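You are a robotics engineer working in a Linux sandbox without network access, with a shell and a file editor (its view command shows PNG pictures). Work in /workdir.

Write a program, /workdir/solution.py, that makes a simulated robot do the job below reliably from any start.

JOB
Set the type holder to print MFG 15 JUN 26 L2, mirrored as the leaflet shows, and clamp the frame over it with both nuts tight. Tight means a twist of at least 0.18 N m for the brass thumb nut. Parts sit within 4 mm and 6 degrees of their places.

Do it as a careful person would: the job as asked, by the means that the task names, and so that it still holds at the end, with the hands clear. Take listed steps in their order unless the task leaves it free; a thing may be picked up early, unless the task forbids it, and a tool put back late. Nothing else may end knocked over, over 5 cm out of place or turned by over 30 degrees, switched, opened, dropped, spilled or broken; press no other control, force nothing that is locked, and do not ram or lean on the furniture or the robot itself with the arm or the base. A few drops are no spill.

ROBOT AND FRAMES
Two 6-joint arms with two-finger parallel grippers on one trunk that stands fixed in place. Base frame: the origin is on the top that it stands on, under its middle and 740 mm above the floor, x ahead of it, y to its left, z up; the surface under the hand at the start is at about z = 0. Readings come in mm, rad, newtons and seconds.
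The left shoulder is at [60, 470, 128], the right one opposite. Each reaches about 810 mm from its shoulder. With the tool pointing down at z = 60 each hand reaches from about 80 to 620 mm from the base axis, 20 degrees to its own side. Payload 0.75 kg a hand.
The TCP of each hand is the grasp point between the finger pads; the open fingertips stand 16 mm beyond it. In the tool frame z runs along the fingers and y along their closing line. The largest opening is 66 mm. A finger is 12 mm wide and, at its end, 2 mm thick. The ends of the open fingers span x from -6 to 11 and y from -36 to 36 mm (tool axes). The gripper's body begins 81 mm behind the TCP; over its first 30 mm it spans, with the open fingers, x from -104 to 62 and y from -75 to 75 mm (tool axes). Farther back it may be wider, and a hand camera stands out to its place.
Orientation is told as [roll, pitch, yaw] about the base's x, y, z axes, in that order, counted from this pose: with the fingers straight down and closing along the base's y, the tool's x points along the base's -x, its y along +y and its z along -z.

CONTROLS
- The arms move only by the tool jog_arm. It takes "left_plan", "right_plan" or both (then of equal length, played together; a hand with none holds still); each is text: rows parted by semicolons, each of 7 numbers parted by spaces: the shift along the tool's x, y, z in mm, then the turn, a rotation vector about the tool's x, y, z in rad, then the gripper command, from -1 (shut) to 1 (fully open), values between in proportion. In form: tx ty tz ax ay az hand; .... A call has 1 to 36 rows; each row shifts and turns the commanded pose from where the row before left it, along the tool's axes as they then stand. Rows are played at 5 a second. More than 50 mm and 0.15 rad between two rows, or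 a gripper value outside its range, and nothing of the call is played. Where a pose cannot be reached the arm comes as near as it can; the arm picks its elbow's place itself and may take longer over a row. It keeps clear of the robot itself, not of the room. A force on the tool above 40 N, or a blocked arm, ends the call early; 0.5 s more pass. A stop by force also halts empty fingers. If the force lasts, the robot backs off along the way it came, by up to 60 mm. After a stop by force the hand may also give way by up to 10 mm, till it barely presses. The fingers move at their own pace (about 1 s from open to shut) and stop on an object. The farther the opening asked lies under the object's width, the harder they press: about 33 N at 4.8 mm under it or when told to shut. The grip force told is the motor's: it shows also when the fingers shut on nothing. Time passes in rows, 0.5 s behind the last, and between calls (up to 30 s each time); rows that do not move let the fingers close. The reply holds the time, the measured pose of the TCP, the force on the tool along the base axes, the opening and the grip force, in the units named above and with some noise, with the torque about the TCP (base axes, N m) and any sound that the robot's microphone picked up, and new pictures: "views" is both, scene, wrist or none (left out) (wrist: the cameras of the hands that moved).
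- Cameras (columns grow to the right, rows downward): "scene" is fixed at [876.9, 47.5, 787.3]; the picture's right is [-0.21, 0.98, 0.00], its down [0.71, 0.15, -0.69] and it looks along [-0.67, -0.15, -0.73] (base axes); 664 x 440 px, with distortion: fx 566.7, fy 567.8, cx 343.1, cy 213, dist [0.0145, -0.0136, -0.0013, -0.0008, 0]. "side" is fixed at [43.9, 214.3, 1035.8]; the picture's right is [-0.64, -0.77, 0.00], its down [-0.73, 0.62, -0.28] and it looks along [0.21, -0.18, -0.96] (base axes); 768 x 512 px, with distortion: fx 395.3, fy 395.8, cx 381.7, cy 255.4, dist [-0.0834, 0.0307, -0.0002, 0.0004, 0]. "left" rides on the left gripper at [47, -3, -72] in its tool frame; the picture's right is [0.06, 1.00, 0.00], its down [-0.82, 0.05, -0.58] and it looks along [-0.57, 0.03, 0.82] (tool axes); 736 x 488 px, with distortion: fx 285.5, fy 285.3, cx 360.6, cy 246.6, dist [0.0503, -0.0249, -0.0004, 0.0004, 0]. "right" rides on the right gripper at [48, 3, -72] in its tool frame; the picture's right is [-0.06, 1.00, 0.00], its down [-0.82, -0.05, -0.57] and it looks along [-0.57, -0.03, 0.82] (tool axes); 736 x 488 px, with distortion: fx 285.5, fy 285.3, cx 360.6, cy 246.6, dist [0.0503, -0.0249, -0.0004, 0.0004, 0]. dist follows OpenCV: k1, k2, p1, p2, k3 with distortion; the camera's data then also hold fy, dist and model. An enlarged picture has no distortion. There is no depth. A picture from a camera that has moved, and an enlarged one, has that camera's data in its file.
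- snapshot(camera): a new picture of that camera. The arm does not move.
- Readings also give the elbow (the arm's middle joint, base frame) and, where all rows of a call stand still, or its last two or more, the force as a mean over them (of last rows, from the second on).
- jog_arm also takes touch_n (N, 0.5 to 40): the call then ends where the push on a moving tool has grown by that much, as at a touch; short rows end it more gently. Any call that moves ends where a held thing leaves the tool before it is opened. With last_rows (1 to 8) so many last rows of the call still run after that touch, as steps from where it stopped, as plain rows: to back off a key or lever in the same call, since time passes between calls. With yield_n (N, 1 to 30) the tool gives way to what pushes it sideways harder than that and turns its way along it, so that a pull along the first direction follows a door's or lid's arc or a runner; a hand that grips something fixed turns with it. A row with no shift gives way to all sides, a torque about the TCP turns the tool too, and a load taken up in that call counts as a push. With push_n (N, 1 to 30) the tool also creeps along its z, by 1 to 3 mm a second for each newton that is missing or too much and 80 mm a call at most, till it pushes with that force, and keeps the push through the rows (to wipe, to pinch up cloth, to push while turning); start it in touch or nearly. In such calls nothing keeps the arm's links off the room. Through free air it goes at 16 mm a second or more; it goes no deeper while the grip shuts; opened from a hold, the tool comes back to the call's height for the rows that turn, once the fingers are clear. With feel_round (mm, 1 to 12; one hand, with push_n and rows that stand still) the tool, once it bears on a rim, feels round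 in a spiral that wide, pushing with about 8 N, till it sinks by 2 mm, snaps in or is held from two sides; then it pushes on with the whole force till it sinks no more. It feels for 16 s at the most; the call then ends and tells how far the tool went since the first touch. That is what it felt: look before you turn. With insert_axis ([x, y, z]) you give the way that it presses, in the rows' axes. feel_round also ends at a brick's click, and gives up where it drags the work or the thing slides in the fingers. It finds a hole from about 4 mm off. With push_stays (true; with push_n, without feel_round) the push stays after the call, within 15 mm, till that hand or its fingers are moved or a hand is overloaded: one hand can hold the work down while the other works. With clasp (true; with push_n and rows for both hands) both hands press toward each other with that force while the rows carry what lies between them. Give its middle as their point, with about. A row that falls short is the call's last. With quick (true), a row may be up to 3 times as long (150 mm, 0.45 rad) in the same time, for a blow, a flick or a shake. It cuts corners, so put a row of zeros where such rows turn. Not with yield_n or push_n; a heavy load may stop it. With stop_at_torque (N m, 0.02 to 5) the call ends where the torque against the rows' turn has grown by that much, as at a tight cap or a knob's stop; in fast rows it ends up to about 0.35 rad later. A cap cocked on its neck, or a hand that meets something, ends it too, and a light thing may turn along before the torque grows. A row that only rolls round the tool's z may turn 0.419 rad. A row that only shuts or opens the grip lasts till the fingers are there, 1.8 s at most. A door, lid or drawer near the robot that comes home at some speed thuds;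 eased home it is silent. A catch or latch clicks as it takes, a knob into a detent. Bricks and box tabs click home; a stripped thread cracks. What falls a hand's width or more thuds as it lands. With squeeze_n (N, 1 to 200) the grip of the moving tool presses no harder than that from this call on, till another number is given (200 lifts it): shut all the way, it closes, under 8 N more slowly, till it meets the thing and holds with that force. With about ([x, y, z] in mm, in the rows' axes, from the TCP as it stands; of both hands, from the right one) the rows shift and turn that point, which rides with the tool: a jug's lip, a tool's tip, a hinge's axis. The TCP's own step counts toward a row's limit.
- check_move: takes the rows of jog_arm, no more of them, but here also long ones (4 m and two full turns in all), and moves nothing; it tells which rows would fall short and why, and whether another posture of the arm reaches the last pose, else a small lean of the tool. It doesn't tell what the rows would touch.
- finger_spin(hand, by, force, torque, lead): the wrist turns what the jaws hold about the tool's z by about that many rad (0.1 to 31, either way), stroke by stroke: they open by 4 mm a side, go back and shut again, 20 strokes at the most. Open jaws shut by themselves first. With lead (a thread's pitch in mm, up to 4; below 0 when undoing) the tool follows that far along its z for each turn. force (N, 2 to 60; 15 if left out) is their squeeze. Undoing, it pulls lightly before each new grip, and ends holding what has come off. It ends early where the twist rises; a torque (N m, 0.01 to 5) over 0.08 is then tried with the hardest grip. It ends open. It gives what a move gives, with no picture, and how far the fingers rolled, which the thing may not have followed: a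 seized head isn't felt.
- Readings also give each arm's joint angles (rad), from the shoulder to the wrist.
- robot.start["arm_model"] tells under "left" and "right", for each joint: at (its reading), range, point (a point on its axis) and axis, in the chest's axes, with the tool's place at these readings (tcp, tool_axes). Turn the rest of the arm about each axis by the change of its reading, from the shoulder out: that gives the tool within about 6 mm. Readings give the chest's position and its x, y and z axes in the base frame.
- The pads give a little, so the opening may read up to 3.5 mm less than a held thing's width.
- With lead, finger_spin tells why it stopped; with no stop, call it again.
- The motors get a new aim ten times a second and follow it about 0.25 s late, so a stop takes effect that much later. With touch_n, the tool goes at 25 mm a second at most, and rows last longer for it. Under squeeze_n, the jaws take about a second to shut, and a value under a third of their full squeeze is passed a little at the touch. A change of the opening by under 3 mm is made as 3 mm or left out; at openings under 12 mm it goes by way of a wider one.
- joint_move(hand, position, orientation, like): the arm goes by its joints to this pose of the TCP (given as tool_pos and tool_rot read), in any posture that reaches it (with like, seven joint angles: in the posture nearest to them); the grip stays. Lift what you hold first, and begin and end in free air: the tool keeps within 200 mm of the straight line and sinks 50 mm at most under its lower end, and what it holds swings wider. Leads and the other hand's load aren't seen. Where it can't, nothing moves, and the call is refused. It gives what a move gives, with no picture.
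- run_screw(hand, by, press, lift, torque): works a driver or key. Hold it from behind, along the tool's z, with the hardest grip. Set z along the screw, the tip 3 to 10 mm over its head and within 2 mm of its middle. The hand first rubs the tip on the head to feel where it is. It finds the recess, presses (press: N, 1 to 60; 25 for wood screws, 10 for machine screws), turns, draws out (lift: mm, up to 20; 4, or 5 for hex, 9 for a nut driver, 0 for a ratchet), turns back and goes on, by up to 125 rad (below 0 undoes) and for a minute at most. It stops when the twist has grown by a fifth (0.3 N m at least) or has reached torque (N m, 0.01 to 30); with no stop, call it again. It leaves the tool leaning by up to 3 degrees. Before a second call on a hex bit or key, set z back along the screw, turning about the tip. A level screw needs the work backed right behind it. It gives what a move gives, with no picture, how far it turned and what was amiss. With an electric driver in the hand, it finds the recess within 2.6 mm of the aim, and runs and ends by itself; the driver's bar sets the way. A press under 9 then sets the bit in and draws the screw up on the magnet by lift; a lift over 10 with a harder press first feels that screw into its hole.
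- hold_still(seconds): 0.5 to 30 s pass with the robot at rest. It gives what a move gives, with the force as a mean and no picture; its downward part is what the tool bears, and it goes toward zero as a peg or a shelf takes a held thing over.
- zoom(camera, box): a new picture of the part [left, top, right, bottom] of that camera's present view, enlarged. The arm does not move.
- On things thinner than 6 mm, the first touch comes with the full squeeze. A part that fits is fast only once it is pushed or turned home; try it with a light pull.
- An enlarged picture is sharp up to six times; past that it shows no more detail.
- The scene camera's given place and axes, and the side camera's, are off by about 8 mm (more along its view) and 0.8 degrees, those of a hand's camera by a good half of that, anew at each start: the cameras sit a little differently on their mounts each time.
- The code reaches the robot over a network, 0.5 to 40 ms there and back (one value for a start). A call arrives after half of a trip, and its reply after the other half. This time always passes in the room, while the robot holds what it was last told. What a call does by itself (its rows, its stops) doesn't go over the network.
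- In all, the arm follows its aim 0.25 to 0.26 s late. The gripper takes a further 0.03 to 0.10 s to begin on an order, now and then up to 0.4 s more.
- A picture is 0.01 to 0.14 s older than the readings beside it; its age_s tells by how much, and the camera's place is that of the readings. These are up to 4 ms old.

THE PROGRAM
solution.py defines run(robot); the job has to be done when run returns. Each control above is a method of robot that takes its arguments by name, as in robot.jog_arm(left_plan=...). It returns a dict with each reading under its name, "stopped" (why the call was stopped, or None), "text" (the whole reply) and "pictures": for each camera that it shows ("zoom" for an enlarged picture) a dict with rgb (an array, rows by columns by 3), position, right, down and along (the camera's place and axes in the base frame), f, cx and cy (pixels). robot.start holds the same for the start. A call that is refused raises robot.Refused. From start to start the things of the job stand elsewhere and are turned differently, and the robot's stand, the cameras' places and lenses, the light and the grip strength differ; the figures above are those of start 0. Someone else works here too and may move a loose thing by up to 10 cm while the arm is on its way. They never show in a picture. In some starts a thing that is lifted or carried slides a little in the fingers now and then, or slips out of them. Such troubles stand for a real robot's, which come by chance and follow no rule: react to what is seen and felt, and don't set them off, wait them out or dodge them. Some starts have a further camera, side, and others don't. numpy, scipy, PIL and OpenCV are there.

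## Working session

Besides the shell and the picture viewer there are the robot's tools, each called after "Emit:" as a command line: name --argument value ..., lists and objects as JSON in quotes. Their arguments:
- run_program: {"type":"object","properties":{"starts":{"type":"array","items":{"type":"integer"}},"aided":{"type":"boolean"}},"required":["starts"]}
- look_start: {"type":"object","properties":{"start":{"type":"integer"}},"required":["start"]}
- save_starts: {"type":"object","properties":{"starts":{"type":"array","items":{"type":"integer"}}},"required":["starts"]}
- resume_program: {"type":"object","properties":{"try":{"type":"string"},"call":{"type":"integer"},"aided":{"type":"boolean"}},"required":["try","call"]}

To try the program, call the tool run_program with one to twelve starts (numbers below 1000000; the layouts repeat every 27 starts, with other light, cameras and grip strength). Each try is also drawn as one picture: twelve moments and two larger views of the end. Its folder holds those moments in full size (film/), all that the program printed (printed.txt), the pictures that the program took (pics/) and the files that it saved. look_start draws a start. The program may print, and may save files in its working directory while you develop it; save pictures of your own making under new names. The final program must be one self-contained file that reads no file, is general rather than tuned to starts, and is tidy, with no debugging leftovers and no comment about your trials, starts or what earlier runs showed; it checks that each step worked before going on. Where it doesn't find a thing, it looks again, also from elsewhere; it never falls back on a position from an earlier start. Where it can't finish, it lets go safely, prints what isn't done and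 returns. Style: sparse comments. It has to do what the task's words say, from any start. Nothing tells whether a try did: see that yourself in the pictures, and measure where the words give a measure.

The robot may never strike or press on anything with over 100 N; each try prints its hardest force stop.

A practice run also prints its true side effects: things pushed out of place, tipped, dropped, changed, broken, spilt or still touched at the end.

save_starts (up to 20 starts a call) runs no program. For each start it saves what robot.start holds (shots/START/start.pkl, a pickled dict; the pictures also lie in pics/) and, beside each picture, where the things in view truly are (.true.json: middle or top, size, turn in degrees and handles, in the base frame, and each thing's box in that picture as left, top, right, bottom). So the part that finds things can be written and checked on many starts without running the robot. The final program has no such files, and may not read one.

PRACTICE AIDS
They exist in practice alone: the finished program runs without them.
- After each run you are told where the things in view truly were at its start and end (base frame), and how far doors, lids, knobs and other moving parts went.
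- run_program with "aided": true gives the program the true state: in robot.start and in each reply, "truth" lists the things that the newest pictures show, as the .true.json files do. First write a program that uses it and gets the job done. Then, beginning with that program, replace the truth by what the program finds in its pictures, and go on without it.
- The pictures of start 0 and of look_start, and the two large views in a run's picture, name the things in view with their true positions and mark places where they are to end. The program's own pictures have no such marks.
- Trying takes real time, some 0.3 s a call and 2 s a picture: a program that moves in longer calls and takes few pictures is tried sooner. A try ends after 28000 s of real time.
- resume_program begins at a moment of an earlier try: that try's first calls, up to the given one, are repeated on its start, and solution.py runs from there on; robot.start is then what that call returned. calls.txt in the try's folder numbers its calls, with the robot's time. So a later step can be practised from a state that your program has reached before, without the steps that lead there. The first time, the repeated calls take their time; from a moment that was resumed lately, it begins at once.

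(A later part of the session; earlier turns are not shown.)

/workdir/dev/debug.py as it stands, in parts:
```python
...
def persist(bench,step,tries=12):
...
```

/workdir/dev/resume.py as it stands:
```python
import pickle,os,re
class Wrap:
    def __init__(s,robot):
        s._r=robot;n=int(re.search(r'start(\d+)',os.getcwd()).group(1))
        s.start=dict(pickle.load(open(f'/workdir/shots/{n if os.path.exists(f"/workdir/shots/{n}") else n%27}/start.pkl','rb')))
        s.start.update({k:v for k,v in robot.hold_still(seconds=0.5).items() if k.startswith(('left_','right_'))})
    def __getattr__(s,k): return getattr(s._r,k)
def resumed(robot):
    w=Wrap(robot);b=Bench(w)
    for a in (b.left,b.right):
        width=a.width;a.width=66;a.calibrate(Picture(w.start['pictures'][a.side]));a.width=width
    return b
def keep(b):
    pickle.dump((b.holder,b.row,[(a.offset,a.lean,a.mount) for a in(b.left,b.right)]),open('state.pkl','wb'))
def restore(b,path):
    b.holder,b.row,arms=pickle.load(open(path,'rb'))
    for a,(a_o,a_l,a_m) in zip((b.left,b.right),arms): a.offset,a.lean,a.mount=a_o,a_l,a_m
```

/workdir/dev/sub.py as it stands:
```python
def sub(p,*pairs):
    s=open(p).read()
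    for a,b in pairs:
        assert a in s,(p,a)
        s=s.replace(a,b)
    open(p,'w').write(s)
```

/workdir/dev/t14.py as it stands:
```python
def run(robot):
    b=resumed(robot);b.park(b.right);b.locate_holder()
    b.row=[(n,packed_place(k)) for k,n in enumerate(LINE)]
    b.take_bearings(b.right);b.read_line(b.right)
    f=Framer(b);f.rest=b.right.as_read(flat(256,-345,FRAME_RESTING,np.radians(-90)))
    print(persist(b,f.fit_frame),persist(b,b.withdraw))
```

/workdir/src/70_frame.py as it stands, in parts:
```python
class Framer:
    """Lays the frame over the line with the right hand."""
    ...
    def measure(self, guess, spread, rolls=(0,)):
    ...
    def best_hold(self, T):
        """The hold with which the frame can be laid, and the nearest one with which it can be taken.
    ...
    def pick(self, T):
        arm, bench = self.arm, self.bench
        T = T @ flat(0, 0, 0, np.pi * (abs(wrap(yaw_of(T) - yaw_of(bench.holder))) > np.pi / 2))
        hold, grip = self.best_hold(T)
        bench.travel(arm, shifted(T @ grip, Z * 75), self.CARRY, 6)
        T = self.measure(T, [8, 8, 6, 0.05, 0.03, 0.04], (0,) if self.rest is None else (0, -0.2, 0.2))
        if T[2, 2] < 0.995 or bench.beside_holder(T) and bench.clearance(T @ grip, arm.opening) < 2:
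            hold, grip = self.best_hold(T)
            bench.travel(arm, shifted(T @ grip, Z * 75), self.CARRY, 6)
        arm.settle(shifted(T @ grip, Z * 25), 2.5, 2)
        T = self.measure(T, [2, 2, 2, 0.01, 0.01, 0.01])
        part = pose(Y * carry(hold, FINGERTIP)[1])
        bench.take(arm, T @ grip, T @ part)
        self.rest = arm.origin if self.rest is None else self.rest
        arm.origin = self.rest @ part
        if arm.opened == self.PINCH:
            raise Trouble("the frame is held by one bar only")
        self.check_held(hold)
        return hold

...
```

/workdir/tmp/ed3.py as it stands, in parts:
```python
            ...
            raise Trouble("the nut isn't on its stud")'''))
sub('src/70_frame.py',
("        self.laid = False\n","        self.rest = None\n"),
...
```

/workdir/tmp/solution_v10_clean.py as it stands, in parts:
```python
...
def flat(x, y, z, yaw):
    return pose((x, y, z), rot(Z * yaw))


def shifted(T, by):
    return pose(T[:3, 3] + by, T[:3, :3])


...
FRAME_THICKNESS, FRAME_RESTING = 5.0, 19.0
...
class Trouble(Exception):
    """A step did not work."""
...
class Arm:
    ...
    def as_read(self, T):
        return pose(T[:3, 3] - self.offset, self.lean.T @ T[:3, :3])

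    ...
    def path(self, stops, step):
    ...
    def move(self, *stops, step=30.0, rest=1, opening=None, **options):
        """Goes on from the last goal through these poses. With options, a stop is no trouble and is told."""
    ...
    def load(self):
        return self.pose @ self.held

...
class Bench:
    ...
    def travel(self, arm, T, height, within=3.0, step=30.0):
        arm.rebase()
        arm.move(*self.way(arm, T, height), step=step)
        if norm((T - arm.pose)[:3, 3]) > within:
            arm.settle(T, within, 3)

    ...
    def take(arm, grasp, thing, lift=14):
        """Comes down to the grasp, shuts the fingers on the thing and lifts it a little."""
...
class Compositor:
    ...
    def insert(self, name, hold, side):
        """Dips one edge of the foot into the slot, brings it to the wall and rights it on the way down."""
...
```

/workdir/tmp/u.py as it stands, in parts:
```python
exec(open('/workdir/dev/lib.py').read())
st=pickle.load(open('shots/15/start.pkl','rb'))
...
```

View /workdir/runs/096_start190/film.png

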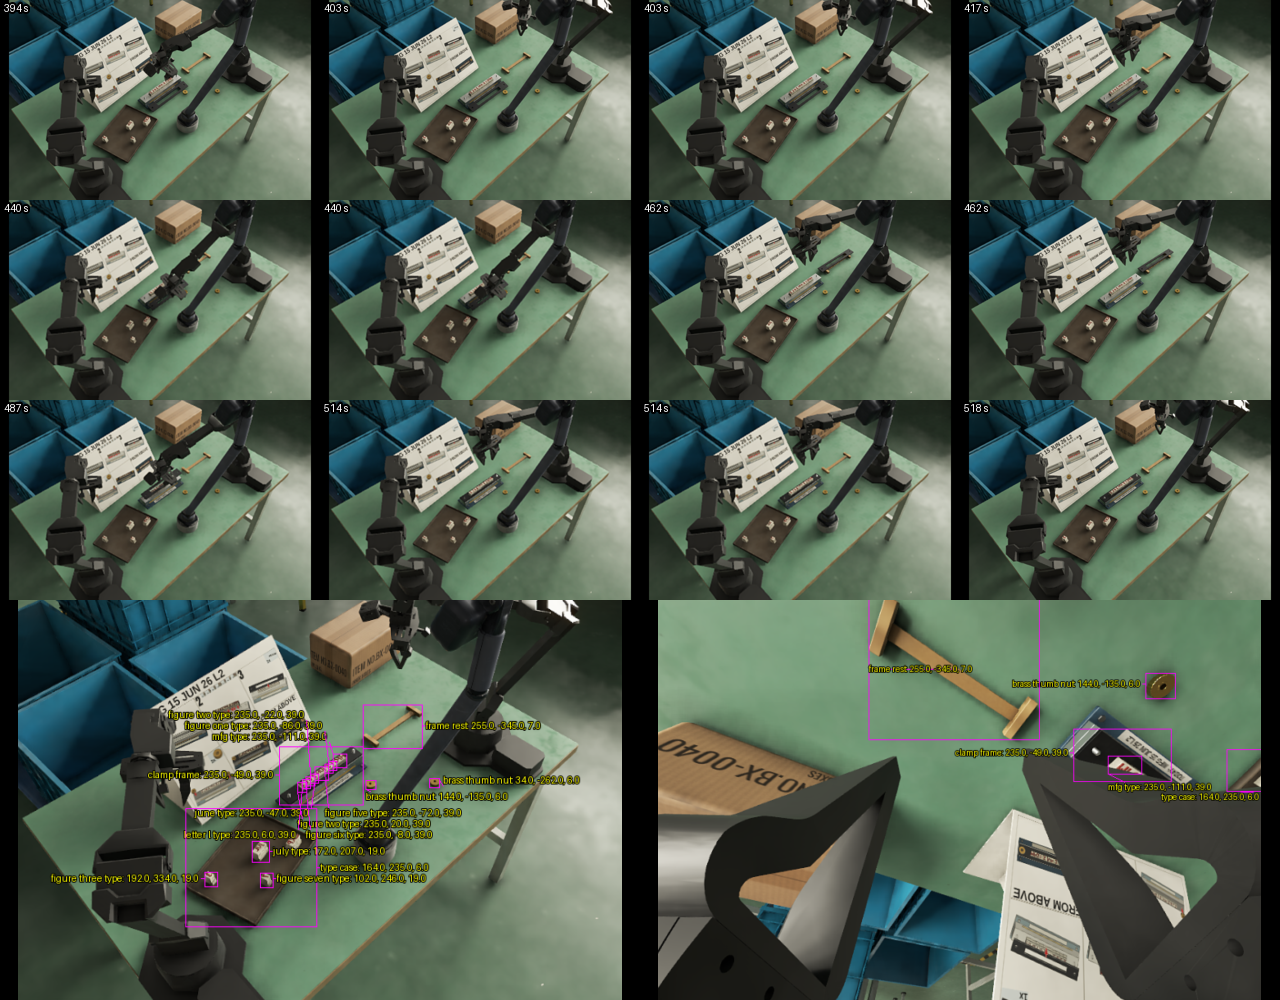

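```bash
cd /workdir && cat > tmp/ed.py <<'E'
import sys;sys.path.insert(0,'/workdir/dev')
from sub import sub
sub('src/70_frame.py',
('''        hold, grip = self.best_hold(T)
        bench.travel(arm, shifted(T @ grip, Z * 75), self.CARRY, 6)
        T = self.measure(T, [8, 8, 6, 0.05, 0.03, 0.04], (0,) if self.rest is None else (0, -0.2, 0.2))
        if T[2, 2] < 0.995 or bench''','''        fallen = self.rest is not None and T[2, 3] < FRAME_RESTING - 5
        hold, grip = self.best_hold(shifted(T, Z * 25 * fallen))
        bench.travel(arm, shifted(T @ grip, Z * 75), self.CARRY, 6)
        T = self.measure(T, [8, 8, 6, 0.05, 0.03, 0.04], (0,) if self.rest is None else (0, -0.2, 0.2))
        if fallen or T[2, 2] < 0.995 or bench'''))
E
python3 tmp/ed.py; python3 dev/build.py dev/resume.py dev/t14.py dev/debug.py; sed -n '/    def pick(self, T):/,/return hold$/p' src/70_frame.py
```

```text
    def pick(self, T):
        arm, bench = self.arm, self.bench
        T = T @ flat(0, 0, 0, np.pi * (abs(wrap(yaw_of(T) - yaw_of(bench.holder))) > np.pi / 2))
        fallen = self.rest is not None and T[2, 3] < FRAME_RESTING - 5
        hold, grip = self.best_hold(shifted(T, Z * 25 * fallen))
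        bench.travel(arm, shifted(T @ grip, Z * 75), self.CARRY, 6)
        T = self.measure(T, [8, 8, 6, 0.05, 0.03, 0.04], (0,) if self.rest is None else (0, -0.2, 0.2))
        if fallen or T[2, 2] < 0.995 or bench.beside_holder(T) and bench.clearance(T @ grip, arm.opening) < 2:
            hold, grip = self.best_hold(T)
            bench.travel(arm, shifted(T @ grip, Z * 75), self.CARRY, 6)
        arm.settle(shifted(T @ grip, Z * 25), 2.5, 2)
        T = self.measure(T, [2, 2, 2, 0.01, 0.01, 0.01])
        part = pose(Y * carry(hold, FINGERTIP)[1])
        bench.take(arm, T @ grip, T @ part)
        self.rest = arm.origin if self.rest is None else self.rest
        arm.origin = self.rest @ part
        if arm.opened == self.PINCH:
            raise Trouble("the frame is held by one bar only")
        self.check_held(hold)
        return hold
```

Emit:
resume_program --try "093_start190" --call 333

```text
start 190: the program ran to its end; ended at 701 s after 245 calls; force stops 3, the hardest at 58 N; side effects: none; picture: runs/097_start190/film.png
truly, at the start (base frame, mm): mfg type middle [209.0, 279.0, 19.0], turned -73.0 degrees; figure one type middle [119.0, 191.0, 19.0], turned -73.0 degrees; figure five type middle [190.0, 152.0, 19.0], turned -73.0 degrees; june type middle [138.0, 318.0, 19.0], turned -73.0 degrees; figure two type middle [85.0, 301.0, 19.0], turned -73.0 degrees; figure six type middle [243.0, 168.0, 19.0], turned -73.0 degrees; letter l type middle [155.0, 263.0, 19.0], turned -73.0 degrees; figure two type middle [226.0, 224.0, 19.0], turned -73.0 degrees; clamp frame middle [256.0, -345.0, 17.0], turned -90.0 degrees; brass thumb nut middle [144.0, -135.0, 6.0], turned 90.0 degrees; brass thumb nut middle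 [34.0, -262.0, 6.0], turned -89.0 degrees; leaflet middle [454.0, 56.0, 133.0], turned -85.0 degrees; figure three type middle [192.0, 334.0, 19.0], turned -73.0 degrees; july type middle [172.0, 207.0, 19.0], turned -73.0 degrees; type case middle [164.0, 235.0, 6.0], turned -73.0 degrees; figure seven type middle [102.0, 246.0, 19.0], turned -73.0 degrees
truly, at the end (base frame, mm): mfg type middle [235.0, -109.0, 39.0], turned -90.0 degrees; figure one type middle [235.0, -84.0, 39.0], turned -90.0 degrees; figure five type middle [235.0, -70.0, 39.0], turned -90.0 degrees; june type middle [235.0, -45.0, 39.0], turned -90.0 degrees; figure two type middle [235.0, 22.0, 39.0], turned -90.0 degrees; figure six type middle [235.0, -6.0, 39.0], turned -90.0 degrees; letter l type middle [235.0, 8.0, 39.0], turned -90.0 degrees; figure two type middle [235.0, -20.0, 39.0], turned -90.0 degrees; clamp frame middle [269.0, -359.0, 17.0], turned -91.0 degrees; brass thumb nut middle [144.0, -135.0, 6.0], turned 90.0 degrees; brass thumb nut middle [34.0, -262.0, 6.0], turned -89.0 degrees; figure three type middle [192.0, 334.0, 19.0], turned -73.0 degrees; frame rest middle [249.0, -344.0, 7.0], turned -91.0 degrees; july type middle [172.0, 207.0, 19.0], turned -73.0 degrees; type case middle [164.0, 235.0, 6.0], turned -73.0 degrees; figure seven type middle [102.0, 246.0, 19.0], turned -73.0 degrees
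424  the frame is out of reach
449  the frame is held by one bar only
526  the frame isn't down over the studs
541  the frame isn't in the fingers
542 travel<put_down  the force on the tool passed its limit  [238. -35.  45.]
543 travel<put_down  the force on the tool passed its limit  [238. -35.  45.]
544 travel<put_down  the force on the tool passed its limit  [240. -32.  61.]
585 travel<lay SLIP [ 259. -343.  114.]
585  
642  the frame isn't down over the studs
654  the frame has slid in the fingers
659 travel<put_down SLIP [ 260. -349.  116.]
682  the frame has slid in the fingers
False True
```

```bash
cd /workdir && sed -n '/^449 /,/^600 /p' runs/097_start190/log.txt | grep -v "best_frame<on_holder s0.[0-4]\|find_bar<find_frame s0.[0-7]" | cut -c1-170 | sed -n 12,150p
```

```text
464 r lower<put_down at[ 238.4 -342.    25.7] miss[1.  0.8 0.9][ 0.1 -0.3 -0.1] F[-0.5 -1.2 -3.1] w10.0 g33 
465 r put_down<free_hands at[ 238.6 -342.6   25.8] miss[1.2 0.2 1. ][ 0.  -0.3 -0.2] F[-1.  -3.  -3.1] w21.0 g0 
466 r rise<put_down at[ 236.6 -342.8   73.7] miss[-2.  -0.2 -2.1][-0.3  0.5  0.1] F[-0.7  0.9 -5.4] w21.0 g0 
469 r rise<free_hands at[ 236.9 -343.2  130.4] miss[ 0.3 -0.4  0.4][-0.   0.   0.1] F[-1.5  0.6 -4.4] w21.0 g0 
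470 r free_hands<persist at[ 237.4 -343.8  132.2] miss[ 0.8 -1.   2.2][ 0.3 -0.4 -0.2] F[ 1.9  2.5 -2.3] w36.0 g0 
## fit_frame 
474 r travel<above_holder at[233.4 -90.8 186.1] miss[-0.3  2.  -3.9][-0.7 -0.7  0.3] F[-2.5 -9.1 -4.2] w36.0 g0 
   fit75 sight_holder<on_holder s0.74 n320 d[-1.6 -6.   1.4][ 2.6 -0.5 -0.9] e[0.8 0.6 0.5] 
   fit76 best_frame<on_holder s0.53 n132 d[-2.7 -0.9  0.6][0.3 1.1 0.7] e[0.4 0.1 0.4] H:[-2.7 -1.   5.8] [0.3 0.9 0.8]
   fit77 best_frame<on_holder s0.74 n190 d[-6.9 -2.4  4.8][ 0.3 -2.3 -0.2] e[0.3 0.1 0.4] H:[-6.9 -2.5 10.9] [ 0.4 -2.4 -0.1]
   fit78 best_frame<on_holder s0.78 n200 d[-7.4 -2.5  0.4][-1.2  0.9 -0.3] e[0.3 0.1 0.4] H:[-7.5 -2.6 12.1] [-1.2 -2.6 -0.2]
   fit79 best_frame<on_holder s0.75 n193 d[-6.6 -2.5 -0.9][-0.2 -5.  -0.1] e[0.3 0.1 0.3] H:[-6.7 -2.6 11.7] [-0.1 -1.7  0. ]
   fit80 best_frame<on_holder s0.76 n195 d[-7.3 -2.5 -9.2][-1.1 -2.3 -0.2] e[0.3 0.1 0.3] H:[-7.3 -2.6 12. ] [-1.  -2.4 -0.1]
   fit81 best_frame<on_holder s0.59 n174 d[-10.4  -0.5   2.1][0.6 0.3 1. ] e[0.7 0.5 0.5] H:[-10.4   8.7  20.2] [-33.7   0.4   1. ]
   fit82 best_frame<on_holder s0.64 n153 d[-11.2   4.    2.5][-15.9  -2.1   0.8] e[0.3 0.2 0.4] H:[-11.2  -6.2  22.4] [18.5 -2.3  0.3]
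478 r travel<overview at[ 269.9 -316.   260.9] miss[-0.1 -2.5  0.9][ 0.6  0.4 -0.6] F[4.8 4.9 3.8] w36.0 g0 
   fit91 find_bar<find_frame s0.95 n244 d[-3.6 -1.9 -4. ][-1.9 -2.8  2.1] e[0.5 0.1 0.6] H:[314.6  12.  -21. ] [-2.  -2.7 -2.5]
482 r travel<pick at[ 245.4 -353.3   99.9] miss[-1.4  2.9  1.6][ 0.3 -0.2  0.7] F[1.1 2.3 3.8] w54.0 g0 
   fit95 pick<fit_frame s0.89 n257 d[-8.3  9.4 -2.1][-1.3  0.2  1.7] e[0.8 0.1 0.7] H:[306.8  21.7 -23.8] [-3.3 -2.5 -0.8]
   fit96 pick<fit_frame s0.83 n241 d[-5.6  9.1  2.7][ 4.4 -0.3  1.6] e[1.4 0.3 1.2] H:[309.3  21.6 -20.7] [-9.1 -2.7 -1. ]
   fit97 pick<fit_frame s0.86 n248 d[-7.5  8.3 -4. ][-0.1  0.4  1.5] e[1.1 0.1 0.8] H:[307.5  21.1 -23.9] [ 9.3 -2.7 -0.6]
484 r settle<pick at[ 257.1 -345.9   44. ] miss[ 0.5  2.5 -1.5][-0.3  0.1  0.5] F[1.1 1.6 3.2] w54.0 g0 
484 r settle<pick at[ 255.9 -348.6   45. ] miss[-0.7 -0.2 -0.5][ 0.   0.1 -0.1] F[ 5.   4.6 -2.3] w54.0 g0 
   fit98 pick<fit_frame s0.88 n255 d[-3.1  2.   1.6][-0.1  0.5  0.7] e[0.5 0.  0.2] H:[303.6  23.8 -22.5] [-3.5 -2.  -0.1]
486 r settle<take at[ 260.2 -344.8   31.1] miss[1.5 0.5 0.2][ 0.1 -0.  -0.2] F[-0.3  2.   3.4] w54.0 g0 
487 r settle<take at[ 259.4 -346.1   31. ] miss[ 0.7 -0.8  0.1][ 0.  -0.2  0. ] F[ 6.   2.4 -1.2] w54.0 g0 
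488 r settle<take at[ 258.5 -345.    22. ] miss[-0.2  0.3  0.1][ 0.  -0.   0.4] F[ 2.2 -0.5  4.3] w54.0 g0 
489 r take<pick at[ 258.2 -345.    21.7] miss[-0.5  0.3 -0.2][ 0.  -0.   0.4] F[ 2.1 -0.4  6.5] w39.2 g33 
490 r take<pick at[ 256.6 -346.1   34.5] miss[-2.1 -0.8 -1.4][-0.3  0.2  0.2] F[ 1.3 -1.2 -6.4] w39.2 g33 
   fit99 fit<measure_load s0.91 n246 d[-1.3  0.1  0.1][0.  0.4 0.1] e[0.5 0.  0.2] H:[303.9  21.1 -10.1] [-3.8 -1.8 -0.2]
   held [ 1.1 -0.1  0. ] [-0.  -0.4  0.3]
497 r travel<lay at[188.9 -40.3 104.3] miss[ 5.3  2.8 -0.2][-0.4 -1.8 -0.7] F[0.9 1.4 2.6] w39.2 g33 
   fit106 fit<measure_load s0.91 n224 d[-0.5 -0.1 -0.4][-0.3  0.1 -0.2] e[0.5 0.1 0.3] H:[ -3.2 -45.2  59.6] [ 1.4 -0.3 -0.9]
   held [1.5 0.1 0.4] [-0.3 -0.5  0.4]
   fit113 sight_holder<sight s0.73 n326 d[-4.6  6.4 -5.1][-0.8 -1.4  0.3] e[0.2 0.2 0.2] 
498 r settle<lay at[201.5 -45.1  81.9] miss[-0.2 -0.3  0. ][ 0.2  0.  -0.2] F[-3.1 -6.9 -0.1] w39.2 g33 
   fit114 sight_holder<sight s0.82 n405 d[ 0.2 -1.7 -0.5][-0.3  0.   0.3] e[0.1 0.1 0.1] 
500 r settle<lay at[230.4 -45.3  75.4] miss[ 1.9 -0.6 -1.2][-0.5  0.2  0.1] F[1.1 1.2 3.1] w39.2 g33 
501 r settle<lay at[228.  -45.   75.1] miss[-0.5 -0.3 -1.5][-0.5 -0.  -0.1] F[ 3.9 10.7 -2.4] w39.2 g33 
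502 r settle<lay at[227.8 -44.2  76.2] miss[-0.7  0.5 -0.4][ 0.  -0.1 -0. ] F[ 2.5 10.3 -3.2] w39.2 g33 
   fit115 fit<measure_load s0.96 n155 d[0.3 0.1 0.8][ 0.1 -0.3  0.1] e[0.6 0.1 0.2] H:[ 1.2 -5.1 32.2] [11.6 -0.2  0. ]
   held [ 1.2  0.  -0.4] [-0.2 -0.1  0.3]
   fit122 sight_holder<sight s0.70 n226 d[-1.5 -0.1  4.2][ 1.4  0.8 -0.4] e[0.1 0.1 0.2] 
504 r settle<lay at[230.4 -45.   71.5] miss[ 1.8 -0.5  0.6][-0.2 -0.1  0.2] F[ 4.3 12.1 -1.8] w39.2 g33 
505 r settle<lay at[228.1 -43.9  70.1] miss[-0.5  0.6 -0.8][0.2 0.2 0.1] F[ 4.  11.9 -1.9] w39.2 g33 
507 r lay<<genexpr> at[228.8 -42.9  63.1] miss[0.2 1.6 2.2][ 0.5 -0.2 -0.1] F[0.7 1.5 3.2] w39.2 g33 
512 r lay<<genexpr> at[233.8 -44.6  61.3] miss[ 0.1 -0.1  1.2][ 0.4  0.  -0.3] F[ 3.8  6.5 -1.6] w39.2 g33 
515 r lay<<genexpr> at[232.8 -42.2  54.9] miss[-0.9  1.3  1.6][0.7 0.1 0.1] F[1.7 0.8 2.7] w39.2 g33 
517 r lay<<genexpr> at[233.  -42.2  48. ] miss[-0.7  1.   1.9][0.7 0.1 0.1] F[ 0.2 -0.5  1.9] w39.2 g33 
518 r lay<<genexpr> at[232.7 -42.3  48.1] miss[-1.   0.9  0.1][0.5 0.1 0.1] F[ 0.6 -1.5 -6. ] w39.2 g33 
520 r lay<<genexpr> at[232.7 -42.   48.9] miss[-1.   1.2  0.9][0.5 0.1 0.1] F[ 0.2 -0.4 -5.6] w54.2 g0 
522 r rise<lay at[232.3 -43.2 116.9] miss[-0.4 -1.2 -2. ][-0.2 -0.1 -0.2] F[ 0.4 -0.6 -4.5] w54.2 g0 
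526 r travel<above_holder at[232.9 -91.9 191.9] miss[-0.9  0.9  1.9][0.1 0.3 0.3] F[2.8 7.7 0.7] w54.2 g0 
   fit123 sight_holder<on_holder s0.75 n323 d[ 4.4 -5.5  2.3][ 0.   0.2 -0.5] e[0.9 0.6 0.5] 
   fit124 best_frame<on_holder s0.66 n166 d[-1.7 -2.1  1.9][0.6 0.2 0.1] e[0.4 0.1 0.3] H:[-1.8 -2.1  7. ] [0.8 0.6 0.2]
!! the frame isn't down over the studs
!!! the frame isn't down over the studs
## fit_frame 
527 r travel<above_holder at[235.8 -93.  190.7] miss[ 2.1 -0.2  0.7][ 0.4 -0.2 -0.2] F[ 5.7 10.2  3.5] w54.2 g0 
   fit125 sight_holder<on_holder s0.73 n313 d[ 3.6  0.2 -2.2][-0.   1.3  0.1] e[1.3 0.6 0.7] 
   fit127 best_frame<on_holder s0.72 n222 d[  1.7   1.6 -10.7][-0.4 -2.3 -0.2] e[0.3 0.1 0.3] H:[ 1.6  1.7 -4.5] [-0.  -2.1 -0.1]
   fit128 best_frame<on_holder s0.78 n195 d[-2.9 -2.2 -4.5][ 3.2  1.3 -0.1] e[0.3 0.1 0.4] H:[-2.7 -2.2  7.5] [ 3.5 -1.9  0.1]
   fit129 best_frame<on_holder s0.64 n152 d[ 2.5 -1.  -8.5][ 2.6 -1.6  1.1] e[0.5 0.1 0.3] H:[ 2.  -0.9  3.6] [3.  2.1 1.1]
   fit130 best_frame<on_holder s0.79 n197 d[ -2.7  -2.3 -12.8][ 1.7 -1.9  0. ] e[0.3 0.1 0.3] H:[-2.8 -2.3  8.4] [ 2.  -1.6  0.1]
   fit131 best_frame<on_holder s0.51 n150 d[-5.9  2.3 -0.4][-0.9 -0.6  0.7] e[0.8 0.5 0.4] H:[-5.9  9.6 16.6] [-35.   -0.1   1. ]
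   fit132 best_frame<on_holder s0.67 n158 d[-8.2  3.6  4. ][-15.9  -1.6   0.8] e[0.3 0.1 0.3] H:[-8.2 -7.4 23.5] [18.8 -1.4  0.3]
531 r travel<pick at[231.2 -40.1 128.6] miss[ 0.1 -1.1 -0. ][-0.3 -0.3 -0.2] F[ -3.6 -10.2  -2.4] w54.2 g0 
   fit133 pick<fit_frame s0.94 n136 d[ -2.9   5.8 -10.1][-1.4 -1.4 -0. ] e[1.3 0.1 0.6] H:[-5.4  3.8 -1.7] [ 0.4 -3.3 -0.1]
   fit134 pick<fit_frame s0.91 n137 d[ 2.   7.4 -5.2][-0.3 -1.4 -0.3] e[2.1 0.2 1.2] H:[-0.5  4.1  2. ] [-10.   -3.3  -0.4]
   fit135 pick<fit_frame s0.90 n135 d[-8.1  3.7 -7.7][ 2.1 -1.2  0.2] e[2.  0.2 1.5] H:[-10.6   3.    1.4] [15.3 -3.1  0.3]
533 r settle<pick at[236.8 -33.8  69.5] miss[-0.6  2.3  0.9][ 0.1 -0.1  0.5] F[-0.2  2.2  3.5] w54.2 g0 
534 r settle<pick at[237.  -36.1  66.5] miss[-0.4  0.  -2.1][-0.   0.3  0.1] F[ 4.5 12.3 -0.5] w54.2 g0 
   fit136 pick<fit_frame s0.91 n155 d[-2.3 -0.   1.2][-0.2  0.2  0.6] e[0.9 0.1 0.2] H:[-7.7  3.8 -0.7] [ 0.2 -3.1  0.5]
535 r settle<take at[239.6 -34.3  55.5] miss[ 2.2 -0.5  1.9][ 0.  -0.3 -0.2] F[-0.3  2.5  3.1] w54.2 g0 
536 r settle<take at[238.  -34.6  52.1] miss[ 0.6 -0.8 -1.5][-0.4  0.2 -0.3] F[0.1 0.6 3. ] w54.2 g0 
537 r settle<take at[237.5 -32.6  46.2] miss[0.1 1.2 1.6][ 0.3 -0.1  0.1] F[1.2 1.1 3.5] w54.2 g0 
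538 r settle<take at[237.2 -34.4  43.7] miss[-0.2 -0.6 -0.9][0.3 0.1 0. ] F[1.8 1.5 3.6] w54.2 g0 
540 r take<pick at[237.9 -34.3  43.1] miss[ 0.5 -0.5 -1.5][ 0.  -0.2  0.2] F[-2.7 -6.3 -0.2] w43.8 g33 
541 r take<pick at[237.8 -34.2  42.8] miss[  0.4  -0.4 -15.8][-0.2 -0.1  0.3] F[ -0.4  -2.8 -31.4] w43.8 g34 
!! the frame isn't in the fingers
   held [ 0.5 -0.   0.1] [0.1 0.3 0. ]
!!! the frame isn't in the fingers
!! the right hand: stopped in row 2 (right hand): the force on the tool passed its limit at 57 N (the readings are from after the stop); the commanded pose is now the mea
542 r travel<put_down at[238.2 -35.   45.2] miss[-0.  0. -0.][ 0. -0.  0.] F[2.4 2.7 6.8] w44.0 g33 STOP stopped in row 2 (right hand): the force on the tool passed its l
!! the right hand: stopped in row 3 (right hand): the force on the tool passed its limit at 49 N (the readings are from after the stop); the commanded pose is now the mea
543 r travel<put_down at[238.3 -34.9  45.3] miss[0. 0. 0.][-0. -0.  0.] F[1.2 1.3 2.8] w43.8 g33 STOP stopped in row 3 (right hand): the force on the tool passed its limi
!! the right hand: stopped in row 3 (right hand): the force on the tool passed its limit at 58 N (the readings are from after the stop); the commanded pose is now the mea
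544 r travel<put_down at[239.8 -32.3  61.4] miss[ 0.  0. -0.][-0.  0.  0.] F[ 0.3  1.2 17.7] w39.5 g33 STOP stopped in row 3 (right hand): the force on the tool passed it
549 r travel<put_down at[ 258.5 -343.3   39.9] miss[-2.9 -1.1 -9. ][-0.3  0.5 -0. ] F[0.8 2.7 2.1] w39.2 g32  stops so far: 3, the hardest at 58 N
550 r settle<travel at[ 259.1 -342.6   46.5] miss[-2.3 -0.4 -2.4][-0.2  0.4  0.2] F[-1.6  1.2 -5.9] w39.2 g32  stops so far: 3, the hardest at 58 N
551 r settle<travel at[ 261.5 -342.1   49.4] miss[0.1 0.1 0.5][-0.   0.2 -0.1] F[-1.3  1.6 -6.4] w39.2 g32  stops so far: 3, the hardest at 58 N
552 r lower<put_down at[ 263.3 -341.2   45.9] miss[1.8 0.9 1.5][ 0.2 -0.3  0. ] F[0.9 1.  3.4] w39.2 g32  stops so far: 3, the hardest at 58 N
553 r lower<put_down at[ 264.3 -341.1   40.8] miss[2.8 1.  1.4][ 0.2 -0.3  0. ] F[0.5 1.9 3.1] w39.2 g32  stops so far: 3, the hardest at 58 N
554 r lower<put_down at[ 264.1 -341.3   35.6] miss[2.6 0.8 1.2][ 0.3 -0.4  0. ] F[-0.3  1.3  2.9] w39.2 g32  stops so far: 3, the hardest at 58 N
555 r lower<put_down at[ 264.5 -340.6   31. ] miss[3.  1.5 1.6][ 0.4 -0.4  0. ] F[1.  1.8 4.8] w39.2 g32  stops so far: 3, the hardest at 58 N
556 r lower<put_down at[ 265.  -340.6   26.3] miss[3.5 1.5 1.9][ 0.5 -0.6 -0.1] F[0.1 2.  4.7] w39.2 g32  stops so far: 3, the hardest at 58 N
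557 r lower<put_down at[ 265.6 -341.1   24.1] miss[4.1 1.  4.7][ 0.3 -0.7 -0.4] F[-2.5 -2.3 18.8] w39.2 g32  stops so far: 3, the hardest at 58 N
558 r lower<put_down at[ 264.8 -341.4   24.5] miss[3.3 0.7 1.4][ 0.1 -0.3 -0.4] F[-1.  -1.7 -5. ] w39.2 g31  stops so far: 3, the hardest at 58 N
560 r put_down<free_hands at[ 265.  -341.3   24.7] miss[3.5 0.8 1.6][ 0.1 -0.3 -0.4] F[-1.4 -0.2 -3.7] w54.2 g0  stops so far: 3, the hardest at 58 N
561 r rise<put_down at[ 261.8 -342.9   72.9] miss[-3.2 -1.6 -1.8][ 0.1 -0.2  0.2] F[-0.4  0.3 -6.1] w54.2 g0  stops so far: 3, the hardest at 58 N
564 r rise<free_hands at[ 260.7 -343.2  130.1] miss[-1.1 -0.3  0.1][-0.1 -0.  -0. ] F[-1.4  0.6 -5.3] w54.2 g0  stops so far: 3, the hardest at 58 N
## fit_frame 
567 r travel<above_holder at[234.5 -94.7 188.4] miss[ 0.8 -2.  -1.6][-0.7  0.3  0.2] F[-3.5 -9.4 -3.6] w54.2 g0  stops so far: 3, the hardest at 58 N
   fit137 sight_holder<on_holder s0.72 n309 d[-0.3  2.5 -1.8][-0.8  0.6  0.3] e[1.1 0.7 0.7] 
   fit139 best_frame<on_holder s0.76 n193 d[-4.2 -3.   5. ][ 2.6 -3.4 -0.4] e[0.3 0.1 0.4] H:[-4.3 -3.2 11.4] [ 2.7 -3.5 -0.3]
   fit140 best_frame<on_holder s0.57 n191 d[-4.8 -3.2  0.4][ 0.9 -0.3 -0.6] e[0.3 0.1 0.4] H:[-5.  -3.3 12.5] [ 0.9 -3.9 -0.4]
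   fit141 best_frame<on_holder s0.78 n197 d[-3.6 -3.  -1.8][ 3.5 -6.4 -0.2] e[0.4 0.1 0.4] H:[-3.8 -3.1 10.8] [ 3.5 -3.1 -0.1]
   fit142 best_frame<on_holder s0.74 n188 d[-4.4 -3.1 -9.7][ 2.1 -3.6 -0.5] e[0.3 0.1 0.4] H:[-4.5 -3.2 11.6] [ 2.2 -3.7 -0.3]
   fit143 best_frame<on_holder s0.60 n173 d[-8.4 -0.8  2.2][-2.2 -0.4  0.6] e[0.7 0.6 0.5] H:[-8.6  8.4 20.6] [-36.5  -0.4   0.8]
   fit144 best_frame<on_holder s0.63 n161 d[-3.4  0.2 -6.3][-14.6  -0.9   0.8] e[0.3 0.1 0.3] H:[-3.6 -4.4 13.3] [19.8 -1.3  0.6]
571 r travel<overview at[ 290.9 -300.3  261.2] miss[-3.4  0.6  1.2][ 0.2 -0.1 -0.1] F[-0.6  1.  -5.9] w54.2 g0  stops so far: 3, the hardest at 58 N
   fit154 find_bar<find_frame s0.97 n266 d[-3.8 -1.3  1. ][-1.7 -4.1 -2.1] e[0.4 0.1 0.6] H:[314.5  16.3 -16. ] [-1.8 -4.1 -2.2]
576 r travel<pick at[ 256.9 -354.4  105. ] miss[5.8 1.6 1.8][ 0.1 -0.6 -0.5] F[-0.2  1.2  3.3] w54.2 g0  stops so far: 3, the hardest at 58 N
576 r settle<travel at[ 250.5 -355.1  102.8] miss[-0.6  0.9 -0.4][0.2 0.1 0.2] F[5.6 2.8 0.2] w54.2 g0  stops so far: 3, the hardest at 58 N
   fit156 pick<fit_frame s0.95 n276 d[-11.9   8.2  -4.3][-0.5  0.2  1.5] e[0.9 0.1 0.6] H:[303.3  24.7 -21.4] [-2.3 -3.9 -0.7]
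   fit157 pick<fit_frame s0.88 n258 d[-9.1  8.4  0.2][ 4.5 -0.1  1.5] e[1.4 0.2 1.2] H:[305.9  24.8 -18.4] [-8.8 -3.9 -0.9]
   fit158 pick<fit_frame s0.89 n261 d[-11.1   6.8  -5.6][-1.3  0.6  1.4] e[1.2 0.1 0.7] H:[304.1  24.3 -21.1] [ 8.4 -3.9 -0.4]
578 r settle<pick at[ 261.2 -343.5   47.5] miss[ 1.7  1.3 -0.3][-0.1 -0.1  0.3] F[ 2.5 -1.   3.1] w54.2 g0  stops so far: 3, the hardest at 58 N
   fit159 pick<fit_frame s0.89 n259 d[-4.   2.6  2.3][-0.1  0.4  0.7] e[0.5 0.  0.2] H:[299.2  27.5 -19.5] [-2.4 -3.4 -0. ]
579 r settle<take at[ 263.1 -340.    34. ] miss[0.9 0.7 0.3][ 0.  -0.1 -0.2] F[0.5 0.9 4.4] w54.2 g0  stops so far: 3, the hardest at 58 N
580 r settle<take at[ 261.8 -340.7   24.2] miss[-0.4  0.  -0.5][-0.1  0.2 -0.1] F[-0.1  1.4  2.7] w54.2 g0  stops so far: 3, the hardest at 58 N
582 r take<pick at[ 262.7 -340.6   23.8] miss[ 0.5  0.1 -0.9][ 0.1 -0.   0. ] F[0.  0.7 3.1] w39.2 g32  stops so far: 3, the hardest at 58 N
583 r take<pick at[ 261.1 -341.9   36.1] miss[-1.1 -1.2 -2.6][-0.2  0.4  0.1] F[-0.9  0.5 -6.1] w39.2 g33  stops so far: 3, the hardest at 58 N
   fit160 fit<measure_load s0.82 n221 d[-2.5 -0.1  0.4][0.3 0.1 0. ] e[0.5 0.1 0.2] H:[298.3  25.1  -7. ] [-2.4 -3.4  0.1]
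   held [ 2.5  0.1 -0.9] [ 0.5 -0.2 -0.1]
!! the right hand: stopped in row 7 (right hand): the held thing left the tool; the commanded pose is now the measured one
585 r travel<lay at[ 258.7 -342.9  114.4] miss[-0. -0. -0.][ 0. -0. -0.] F[ 0.8  1.6 -0.3] w0.0 g24 STOP stopped in row 7 (right hand): the held thing left the tool; the 
!!! the right hand: stopped in row 7 (right hand): the held thing left the tool; the commanded pose is now the measured one
587 r free_hands<persist at[ 259.2 -343.2  114.5] miss[ 0.5 -0.3  0.1][-0.1 -0.1  0.1] F[-0.7 -0.1 -0.2] w53.5 g0  stops so far: 3, the hardest at 58 N
588 r rise<free_hands at[ 258.  -344.1  127.7] miss[-1.2 -0.9 -2.3][-0.2  0.2 -0.2] F[-0.3 -0.4 -5.3] w53.5 g0  stops so far: 3, the hardest at 58 N
## fit_frame 
592 r travel<above_holder at[234.9 -93.6 187.6] miss[ 1.2 -0.8 -2.4][-0.9 -0.   0.2] F[-3.1 -9.3 -3.8] w53.5 g0  stops so far: 3, the hardest at 58 N
   fit167 sight_holder<on_holder s0.70 n305 d[-0.   0.7 -0.7][-0.3  0.1  0.1] e[1.  0.6 0.6] 
   fit169 best_frame<on_holder s0.76 n194 d[-4.7 -3.2  6.6][ 1.1 -3.3 -0.4] e[0.3 0.1 0.3] H:[-4.8 -3.3 12.8] [ 1.2 -3.6 -0.3]
   fit170 best_frame<on_holder s0.75 n192 d[-4.9 -3.1  0.8][ 1.  -0.3 -0.6] e[0.3 0.1 0.4] H:[-5.  -3.2 12.7] [ 1.1 -4.  -0.4]
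   fit171 best_frame<on_holder s0.57 n143 d[ 1.3 -2.7 -2.9][ 1.9 -0.6  0.2] e[1.  0.1 0.6] H:[ 1.1 -2.8  9.3] [2.  2.5 0.3]
   fit172 best_frame<on_holder s0.75 n192 d[-4.7 -3.1 -8.7][ 1.3 -3.5 -0.5] e[0.3 0.1 0.3] H:[-4.8 -3.2 12.6] [ 1.4 -3.8 -0.3]
   fit173 best_frame<on_holder s0.59 n174 d[-9.  -1.5  2.7][-0.5 -0.8 -0.1] e[0.7 0.6 0.5] H:[-9.2  8.1 21.4] [-34.7  -1.2   0.2]
   fit174 best_frame<on_holder s0.66 n158 d[-9.4  4.2  5.8][-13.5  -2.9   1.1] e[0.3 0.1 0.3] H:[-9.6 -7.9 25.4] [20.9 -3.4  0.4]
```

View /workdir/runs/097_start190/film.png

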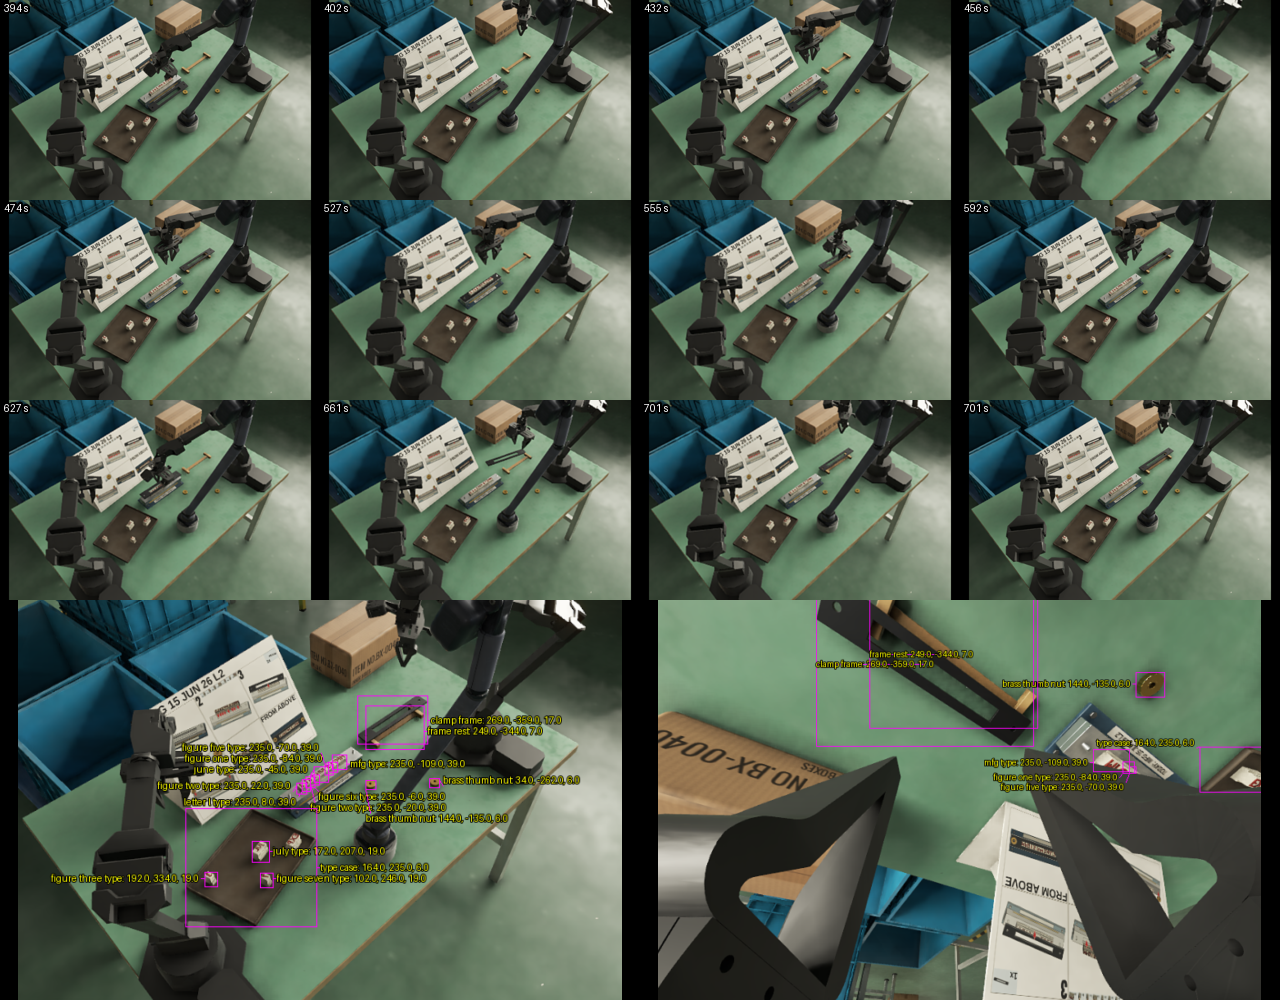

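```bash
cd /workdir && for r in 096 097; do echo $r; sed -n '1,/## fit_frame/p' runs/${r}_start190/log.txt | grep "fit" | cut -c1-150 | tail -n 13; done; python3 - <<'E'
import pickle,numpy as np
np.set_printoptions(precision=2,suppress=True)
for r in('096','097'):
    h,row,a=pickle.load(open(f'/workdir/runs/{r}_start190/state8.pkl','rb'));print(h[:3,3],np.degrees(np.arctan2(h[1,0],h[0,0])),[round(float(u),1) for _,u in row])
E
```

```text
096
   fit15 find_bar<find_holder s0.74 n364 d[-4.7 20.3 -2.6][-3.5 -0.8  0.9] e[0.4 0.1 0.4] 
   fit16 find_bar<find_holder s0.56 n212 d[-26.3  12.3   0.7][-4.  -1.9  0.5] e[0.5 0.2 0.5] 
   fit17 sight_holder<take_bearings s0.70 n243 d[12.9 13.9 -0.5][ 0.7 -5.   0. ] e[1.6 0.6 0.5] 
   fit18 read_line<run s0.69 n273 d[-0.1  0.2 -0.4][0.2 0.1 0. ] e[0.2 0.1 0.2] H:[-0.1  0.2 -0.4] [0.2 0.1 0. ]
   fit19 read_line<run s0.95 n101 d[-0.1  0.   0. ][-0.  -0.   0.1] e[0.1 0.1 0.2] H:[ 61.1   0.3 -12.5] [0.2 0.1 0.1]
   fit20 read_line<run s1.00 n18 d[-0.4 -0.2 -0. ][-0. -0. -0.] e[0.1 0.3 0.2] H:[ 35.8   0.  -12.5] [0.2 0.1 0. ]
   fit21 read_line<run s1.00 n29 d[-0.4 -0.4 -0. ][-0. -0.  0.] e[0.1 0.1 0.2] H:[ 21.8  -0.2 -12.4] [0.2 0.1 0.1]
   fit22 read_line<run s0.99 n84 d[-0.4 -0.6 -0. ][-0.   0.   0.1] e[0.1 0.1 0.2] H:[ -3.3  -0.4 -12.4] [0.2 0.1 0.1]
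   fit23 read_line<run s0.97 n28 d[-0.4  0.1  0. ][ 0. -0.  0.] e[0.1 0.1 0.2] H:[-28.2   0.3 -12.3] [0.2 0.1 0.1]
   fit24 read_line<run s0.88 n23 d[-0.3 -0.1  0. ][-0.   0.   0.1] e[0.1 0.1 0.2] H:[-42.2   0.1 -12.2] [0.2 0.1 0.1]
   fit25 read_line<run s1.00 n25 d[-0.3 -0.2 -0. ][ 0.  -0.   0.1] e[0.1 0.1 0.2] H:[-56.1  -0.  -12.2] [0.2 0.1 0.2]
   fit26 read_line<run s1.00 n29 d[-0.3  0.   0. ][0.  0.  0.1] e[0.2 0.1 0.2] H:[-70.2   0.2 -12.2] [0.2 0.1 0.1]
## fit_frame 
097
   fit16 find_bar<find_holder s0.73 n358 d[-4.6 20.2 -2.6][-3.5 -0.7  1. ] e[0.4 0.1 0.3] 
   fit17 find_bar<find_holder s0.57 n214 d[-26.3  12.3   0.5][-4.  -2.   0.5] e[0.4 0.2 0.5] 
   fit18 sight_holder<take_bearings s0.64 n254 d[21.7 13.   7.3][-0.  -1.2  1.5] e[1.7 0.7 0.6] 
   fit19 read_line<run s0.43 n171 d[ 0.1  0.4 -1. ][ 0.1 -0.  -0. ] e[0.4 0.1 0.3] H:[ 0.1  0.4 -1. ] [ 0.1 -0.  -0. ]
   fit20 read_line<run s0.90 n94 d[-1.6  0.  -0. ][-0.   0.  -0.2] e[0.1 0.1 0.2] H:[ 59.8   0.4 -12.9] [ 0.1 -0.  -0.2]
   fit21 read_line<run s1.00 n18 d[-1.3  0.1  0. ][ 0.   0.  -0.3] e[0.1 0.3 0.2] H:[ 35.1   0.5 -12.9] [ 0.1 -0.  -0.3]
   fit22 read_line<run s1.00 n29 d[-0.7 -0.1 -0. ][-0. -0. -0.] e[0.1 0.2 0.2] H:[ 21.7   0.3 -13. ] [ 0.1 -0.  -0. ]
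   fit23 read_line<run s0.55 n47 d[ 0.6 -0.3 -0. ][-0.  -0.   0.3] e[0.1 0.2 0.2] H:[ -2.    0.1 -13. ] [ 0.1 -0.   0.3]
   fit24 read_line<run s0.76 n22 d[2.2 0.3 0. ][ 0.  -0.   0.1] e[0.1 0.2 0.2] H:[-25.4   0.8 -13. ] [ 0.1 -0.   0. ]
   fit25 read_line<run s0.62 n16 d[2.7 0.5 0. ][ 0.  -0.  -0.1] e[0.2 0.2 0.2] H:[-38.9   0.9 -13. ] [ 0.1 -0.  -0.1]
   fit26 read_line<run s0.92 n24 d[ 4.   0.7 -0. ][-0.   0.  -0.1] e[0.1 0.2 0.2] H:[-51.6   1.1 -13. ] [ 0.1 -0.  -0.1]
   fit27 read_line<run s0.57 n17 d[ 5.2  1.  -0. ][ 0.  -0.   0.2] e[0.2 0.2 0.2] H:[-64.4   1.5 -13. ] [ 0.1 -0.   0.1]
## fit_frame 
[233.9  -45.62  36.  ] -89.86963418801692 [61.3, 35.9, 22.0, -3.1, -28.1, -42.0, -55.9, -70.0]
[233.72 -45.75  36.  ] -89.87530872278305 [59.7, 35.1, 21.7, -2.1, -25.5, -38.9, -51.7, -64.5]
```

```bash
cd /workdir && cat > tmp/ed.py <<'E'
import sys;sys.path.insert(0,'/workdir/dev')
from sub import sub
sub('src/70_frame.py',
('''        bench.take(arm, T @ grip, T @ part)
        self.rest = arm.origin if self.rest is None else self.rest
        arm.origin = self.rest @ part
''','''        bench.take(arm, T @ grip, T @ part, lift=0)
        if not 5 < arm.width < 42:
            raise Trouble("the fingers didn't shut on the frame")
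        self.rest = arm.as_read(T) if self.rest is None else self.rest
        arm.origin = self.rest @ part
        arm.move(shifted(T @ grip, Z * 14), step=6)
'''))
E
python3 tmp/ed.py; cat > dev/t14.py <<'E'
def run(robot):
    b=resumed(robot);restore(b,'/workdir/runs/096_start190/state8.pkl')
    f=Framer(b);f.rest=b.right.as_read(flat(256,-345,FRAME_RESTING,np.radians(-90)))
    print(persist(b,f.fit_frame),persist(b,b.withdraw))
E
python3 dev/build.py dev/resume.py dev/t14.py dev/debug.py; sed -n '/## fit_frame/,/^449 /p' runs/097_start190/log.txt | grep -v "best_frame\|find_bar<find_frame s0.[0-7]" | head -n 22 | cut -c1-170
```

```text
## fit_frame 
416 r travel<above_holder at[233.8 -91.5 188.7] miss[ 0.1  1.2 -1.3][ 0.3 -0.  -0.4] F[3.4 9.4 1.6] w53.5 g0 
   fit28 sight_holder<on_holder s0.64 n276 d[ 0.4  1.7 -4. ][-0.3 -0.4 -0.3] e[1.1 0.5 0.7] 
   fit42 find_bar<find_frame s0.90 n165 d[  3.6 -10.7  -5.4][0.2 0.1 0.2] e[0.8 1.3 4.5] H:[ -2.2 -48.4 -22.4] [0.2 0.1 0. ]
420 r travel<overview at[174.6 -43.6 260.6] miss[-0.7 -0.   0.6][-0.2  0.2  0.4] F[ -3.2 -11.9  -6.4] w53.5 g0 
   fit44 find_bar<find_frame s0.92 n269 d[ -1.4  -8.4 -14.7][ 1.6 -1.5 -1.7] e[0.7 0.2 0.9] H:[  8.7 -42.1 -31.7] [ 1.6 -1.5 -1.8]
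424 r travel<pick at[178.6 -49.3  88.4] miss[1.7 0.9 0.8][ 0.1 -0.6 -0.1] F[0.8 1.7 3.6] w20.5 g0 
   fit48 pick<fit_frame s0.58 n151 d[-11.6  -5.7  -5.5][-1.5  0.2  1.6] e[1.4 0.1 1.1] H:[ -2.9 -47.3 -37.7] [ 0.  -1.4 -0.2]
   fit49 pick<fit_frame s0.68 n210 d[-7.4 -5.3 -2. ][ 1.4 -0.6  1.4] e[1.2 0.2 0.9] H:[  1.2 -47.4 -33. ] [-8.5 -1.9 -0.5]
   fit50 pick<fit_frame s0.67 n176 d[-12.3  -7.2  -4.1][1.7 0.7 1.7] e[1.2 0.2 1. ] H:[ -3.6 -47.8 -37.7] [14.7 -1.2  0.2]
!! the frame is out of reach
!!! the frame is out of reach
425 l free_hands<persist at[247.  329.9 241.7] miss[-3.  -0.1  1.7][-1.  -0.6  0.6] F[ 2.4 -3.6  0.4] w35.8 g0 
427 r rise<free_hands at[176.6 -49.4 127.6] miss[-1.3 -0.1 -2.4][-0.5  0.1 -0.1] F[-1.  -0.9 -4.8] w20.5 g0 
428 r free_hands<persist at[176.2 -48.4 130.1] miss[-1.7  0.9  0.1][ 0.1  0.1 -0.1] F[-0.1  0.9 -3.8] w35.5 g0 
## fit_frame 
432 r travel<above_holder at[233.7 -94.8 187.5] miss[-0.1 -2.1 -2.5][-0.   0.4  0.5] F[ 1.   2.1 -4.7] w35.5 g0 
   fit51 sight_holder<on_holder s0.63 n269 d[-1.3 -0.6 -0. ][ 0.  -0.4 -0.1] e[1.1 0.5 0.7] 
   fit65 find_bar<find_frame s0.92 n169 d[  3.7 -10.6  -5.7][0.2 0.1 0.1] e[0.7 1.3 4.4] H:[ -2.1 -48.3 -22.7] [ 0.2  0.1 -0. ]
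435 r travel<overview at[157.9 -63.2 261. ] miss[ 0.9 -0.1  1. ][-0.  -0.3 -0.3] F[ -2.4 -11.1  -5.7] w35.5 g0 
   fit67 find_bar<find_frame s0.88 n249 d[ -2.1  -6.  -14.7][ 3.5 -1.5 -1.5] e[0.7 0.3 1.1] H:[  8.1 -39.8 -31.7] [ 3.5 -1.5 -1.6]
439 r travel<pick at[177.9 -48.4  89.3] miss[-1.   1.3  1.5][ 0.1 -0.2 -0.3] F[0.6 2.2 3.2] w20.5 g0 
```

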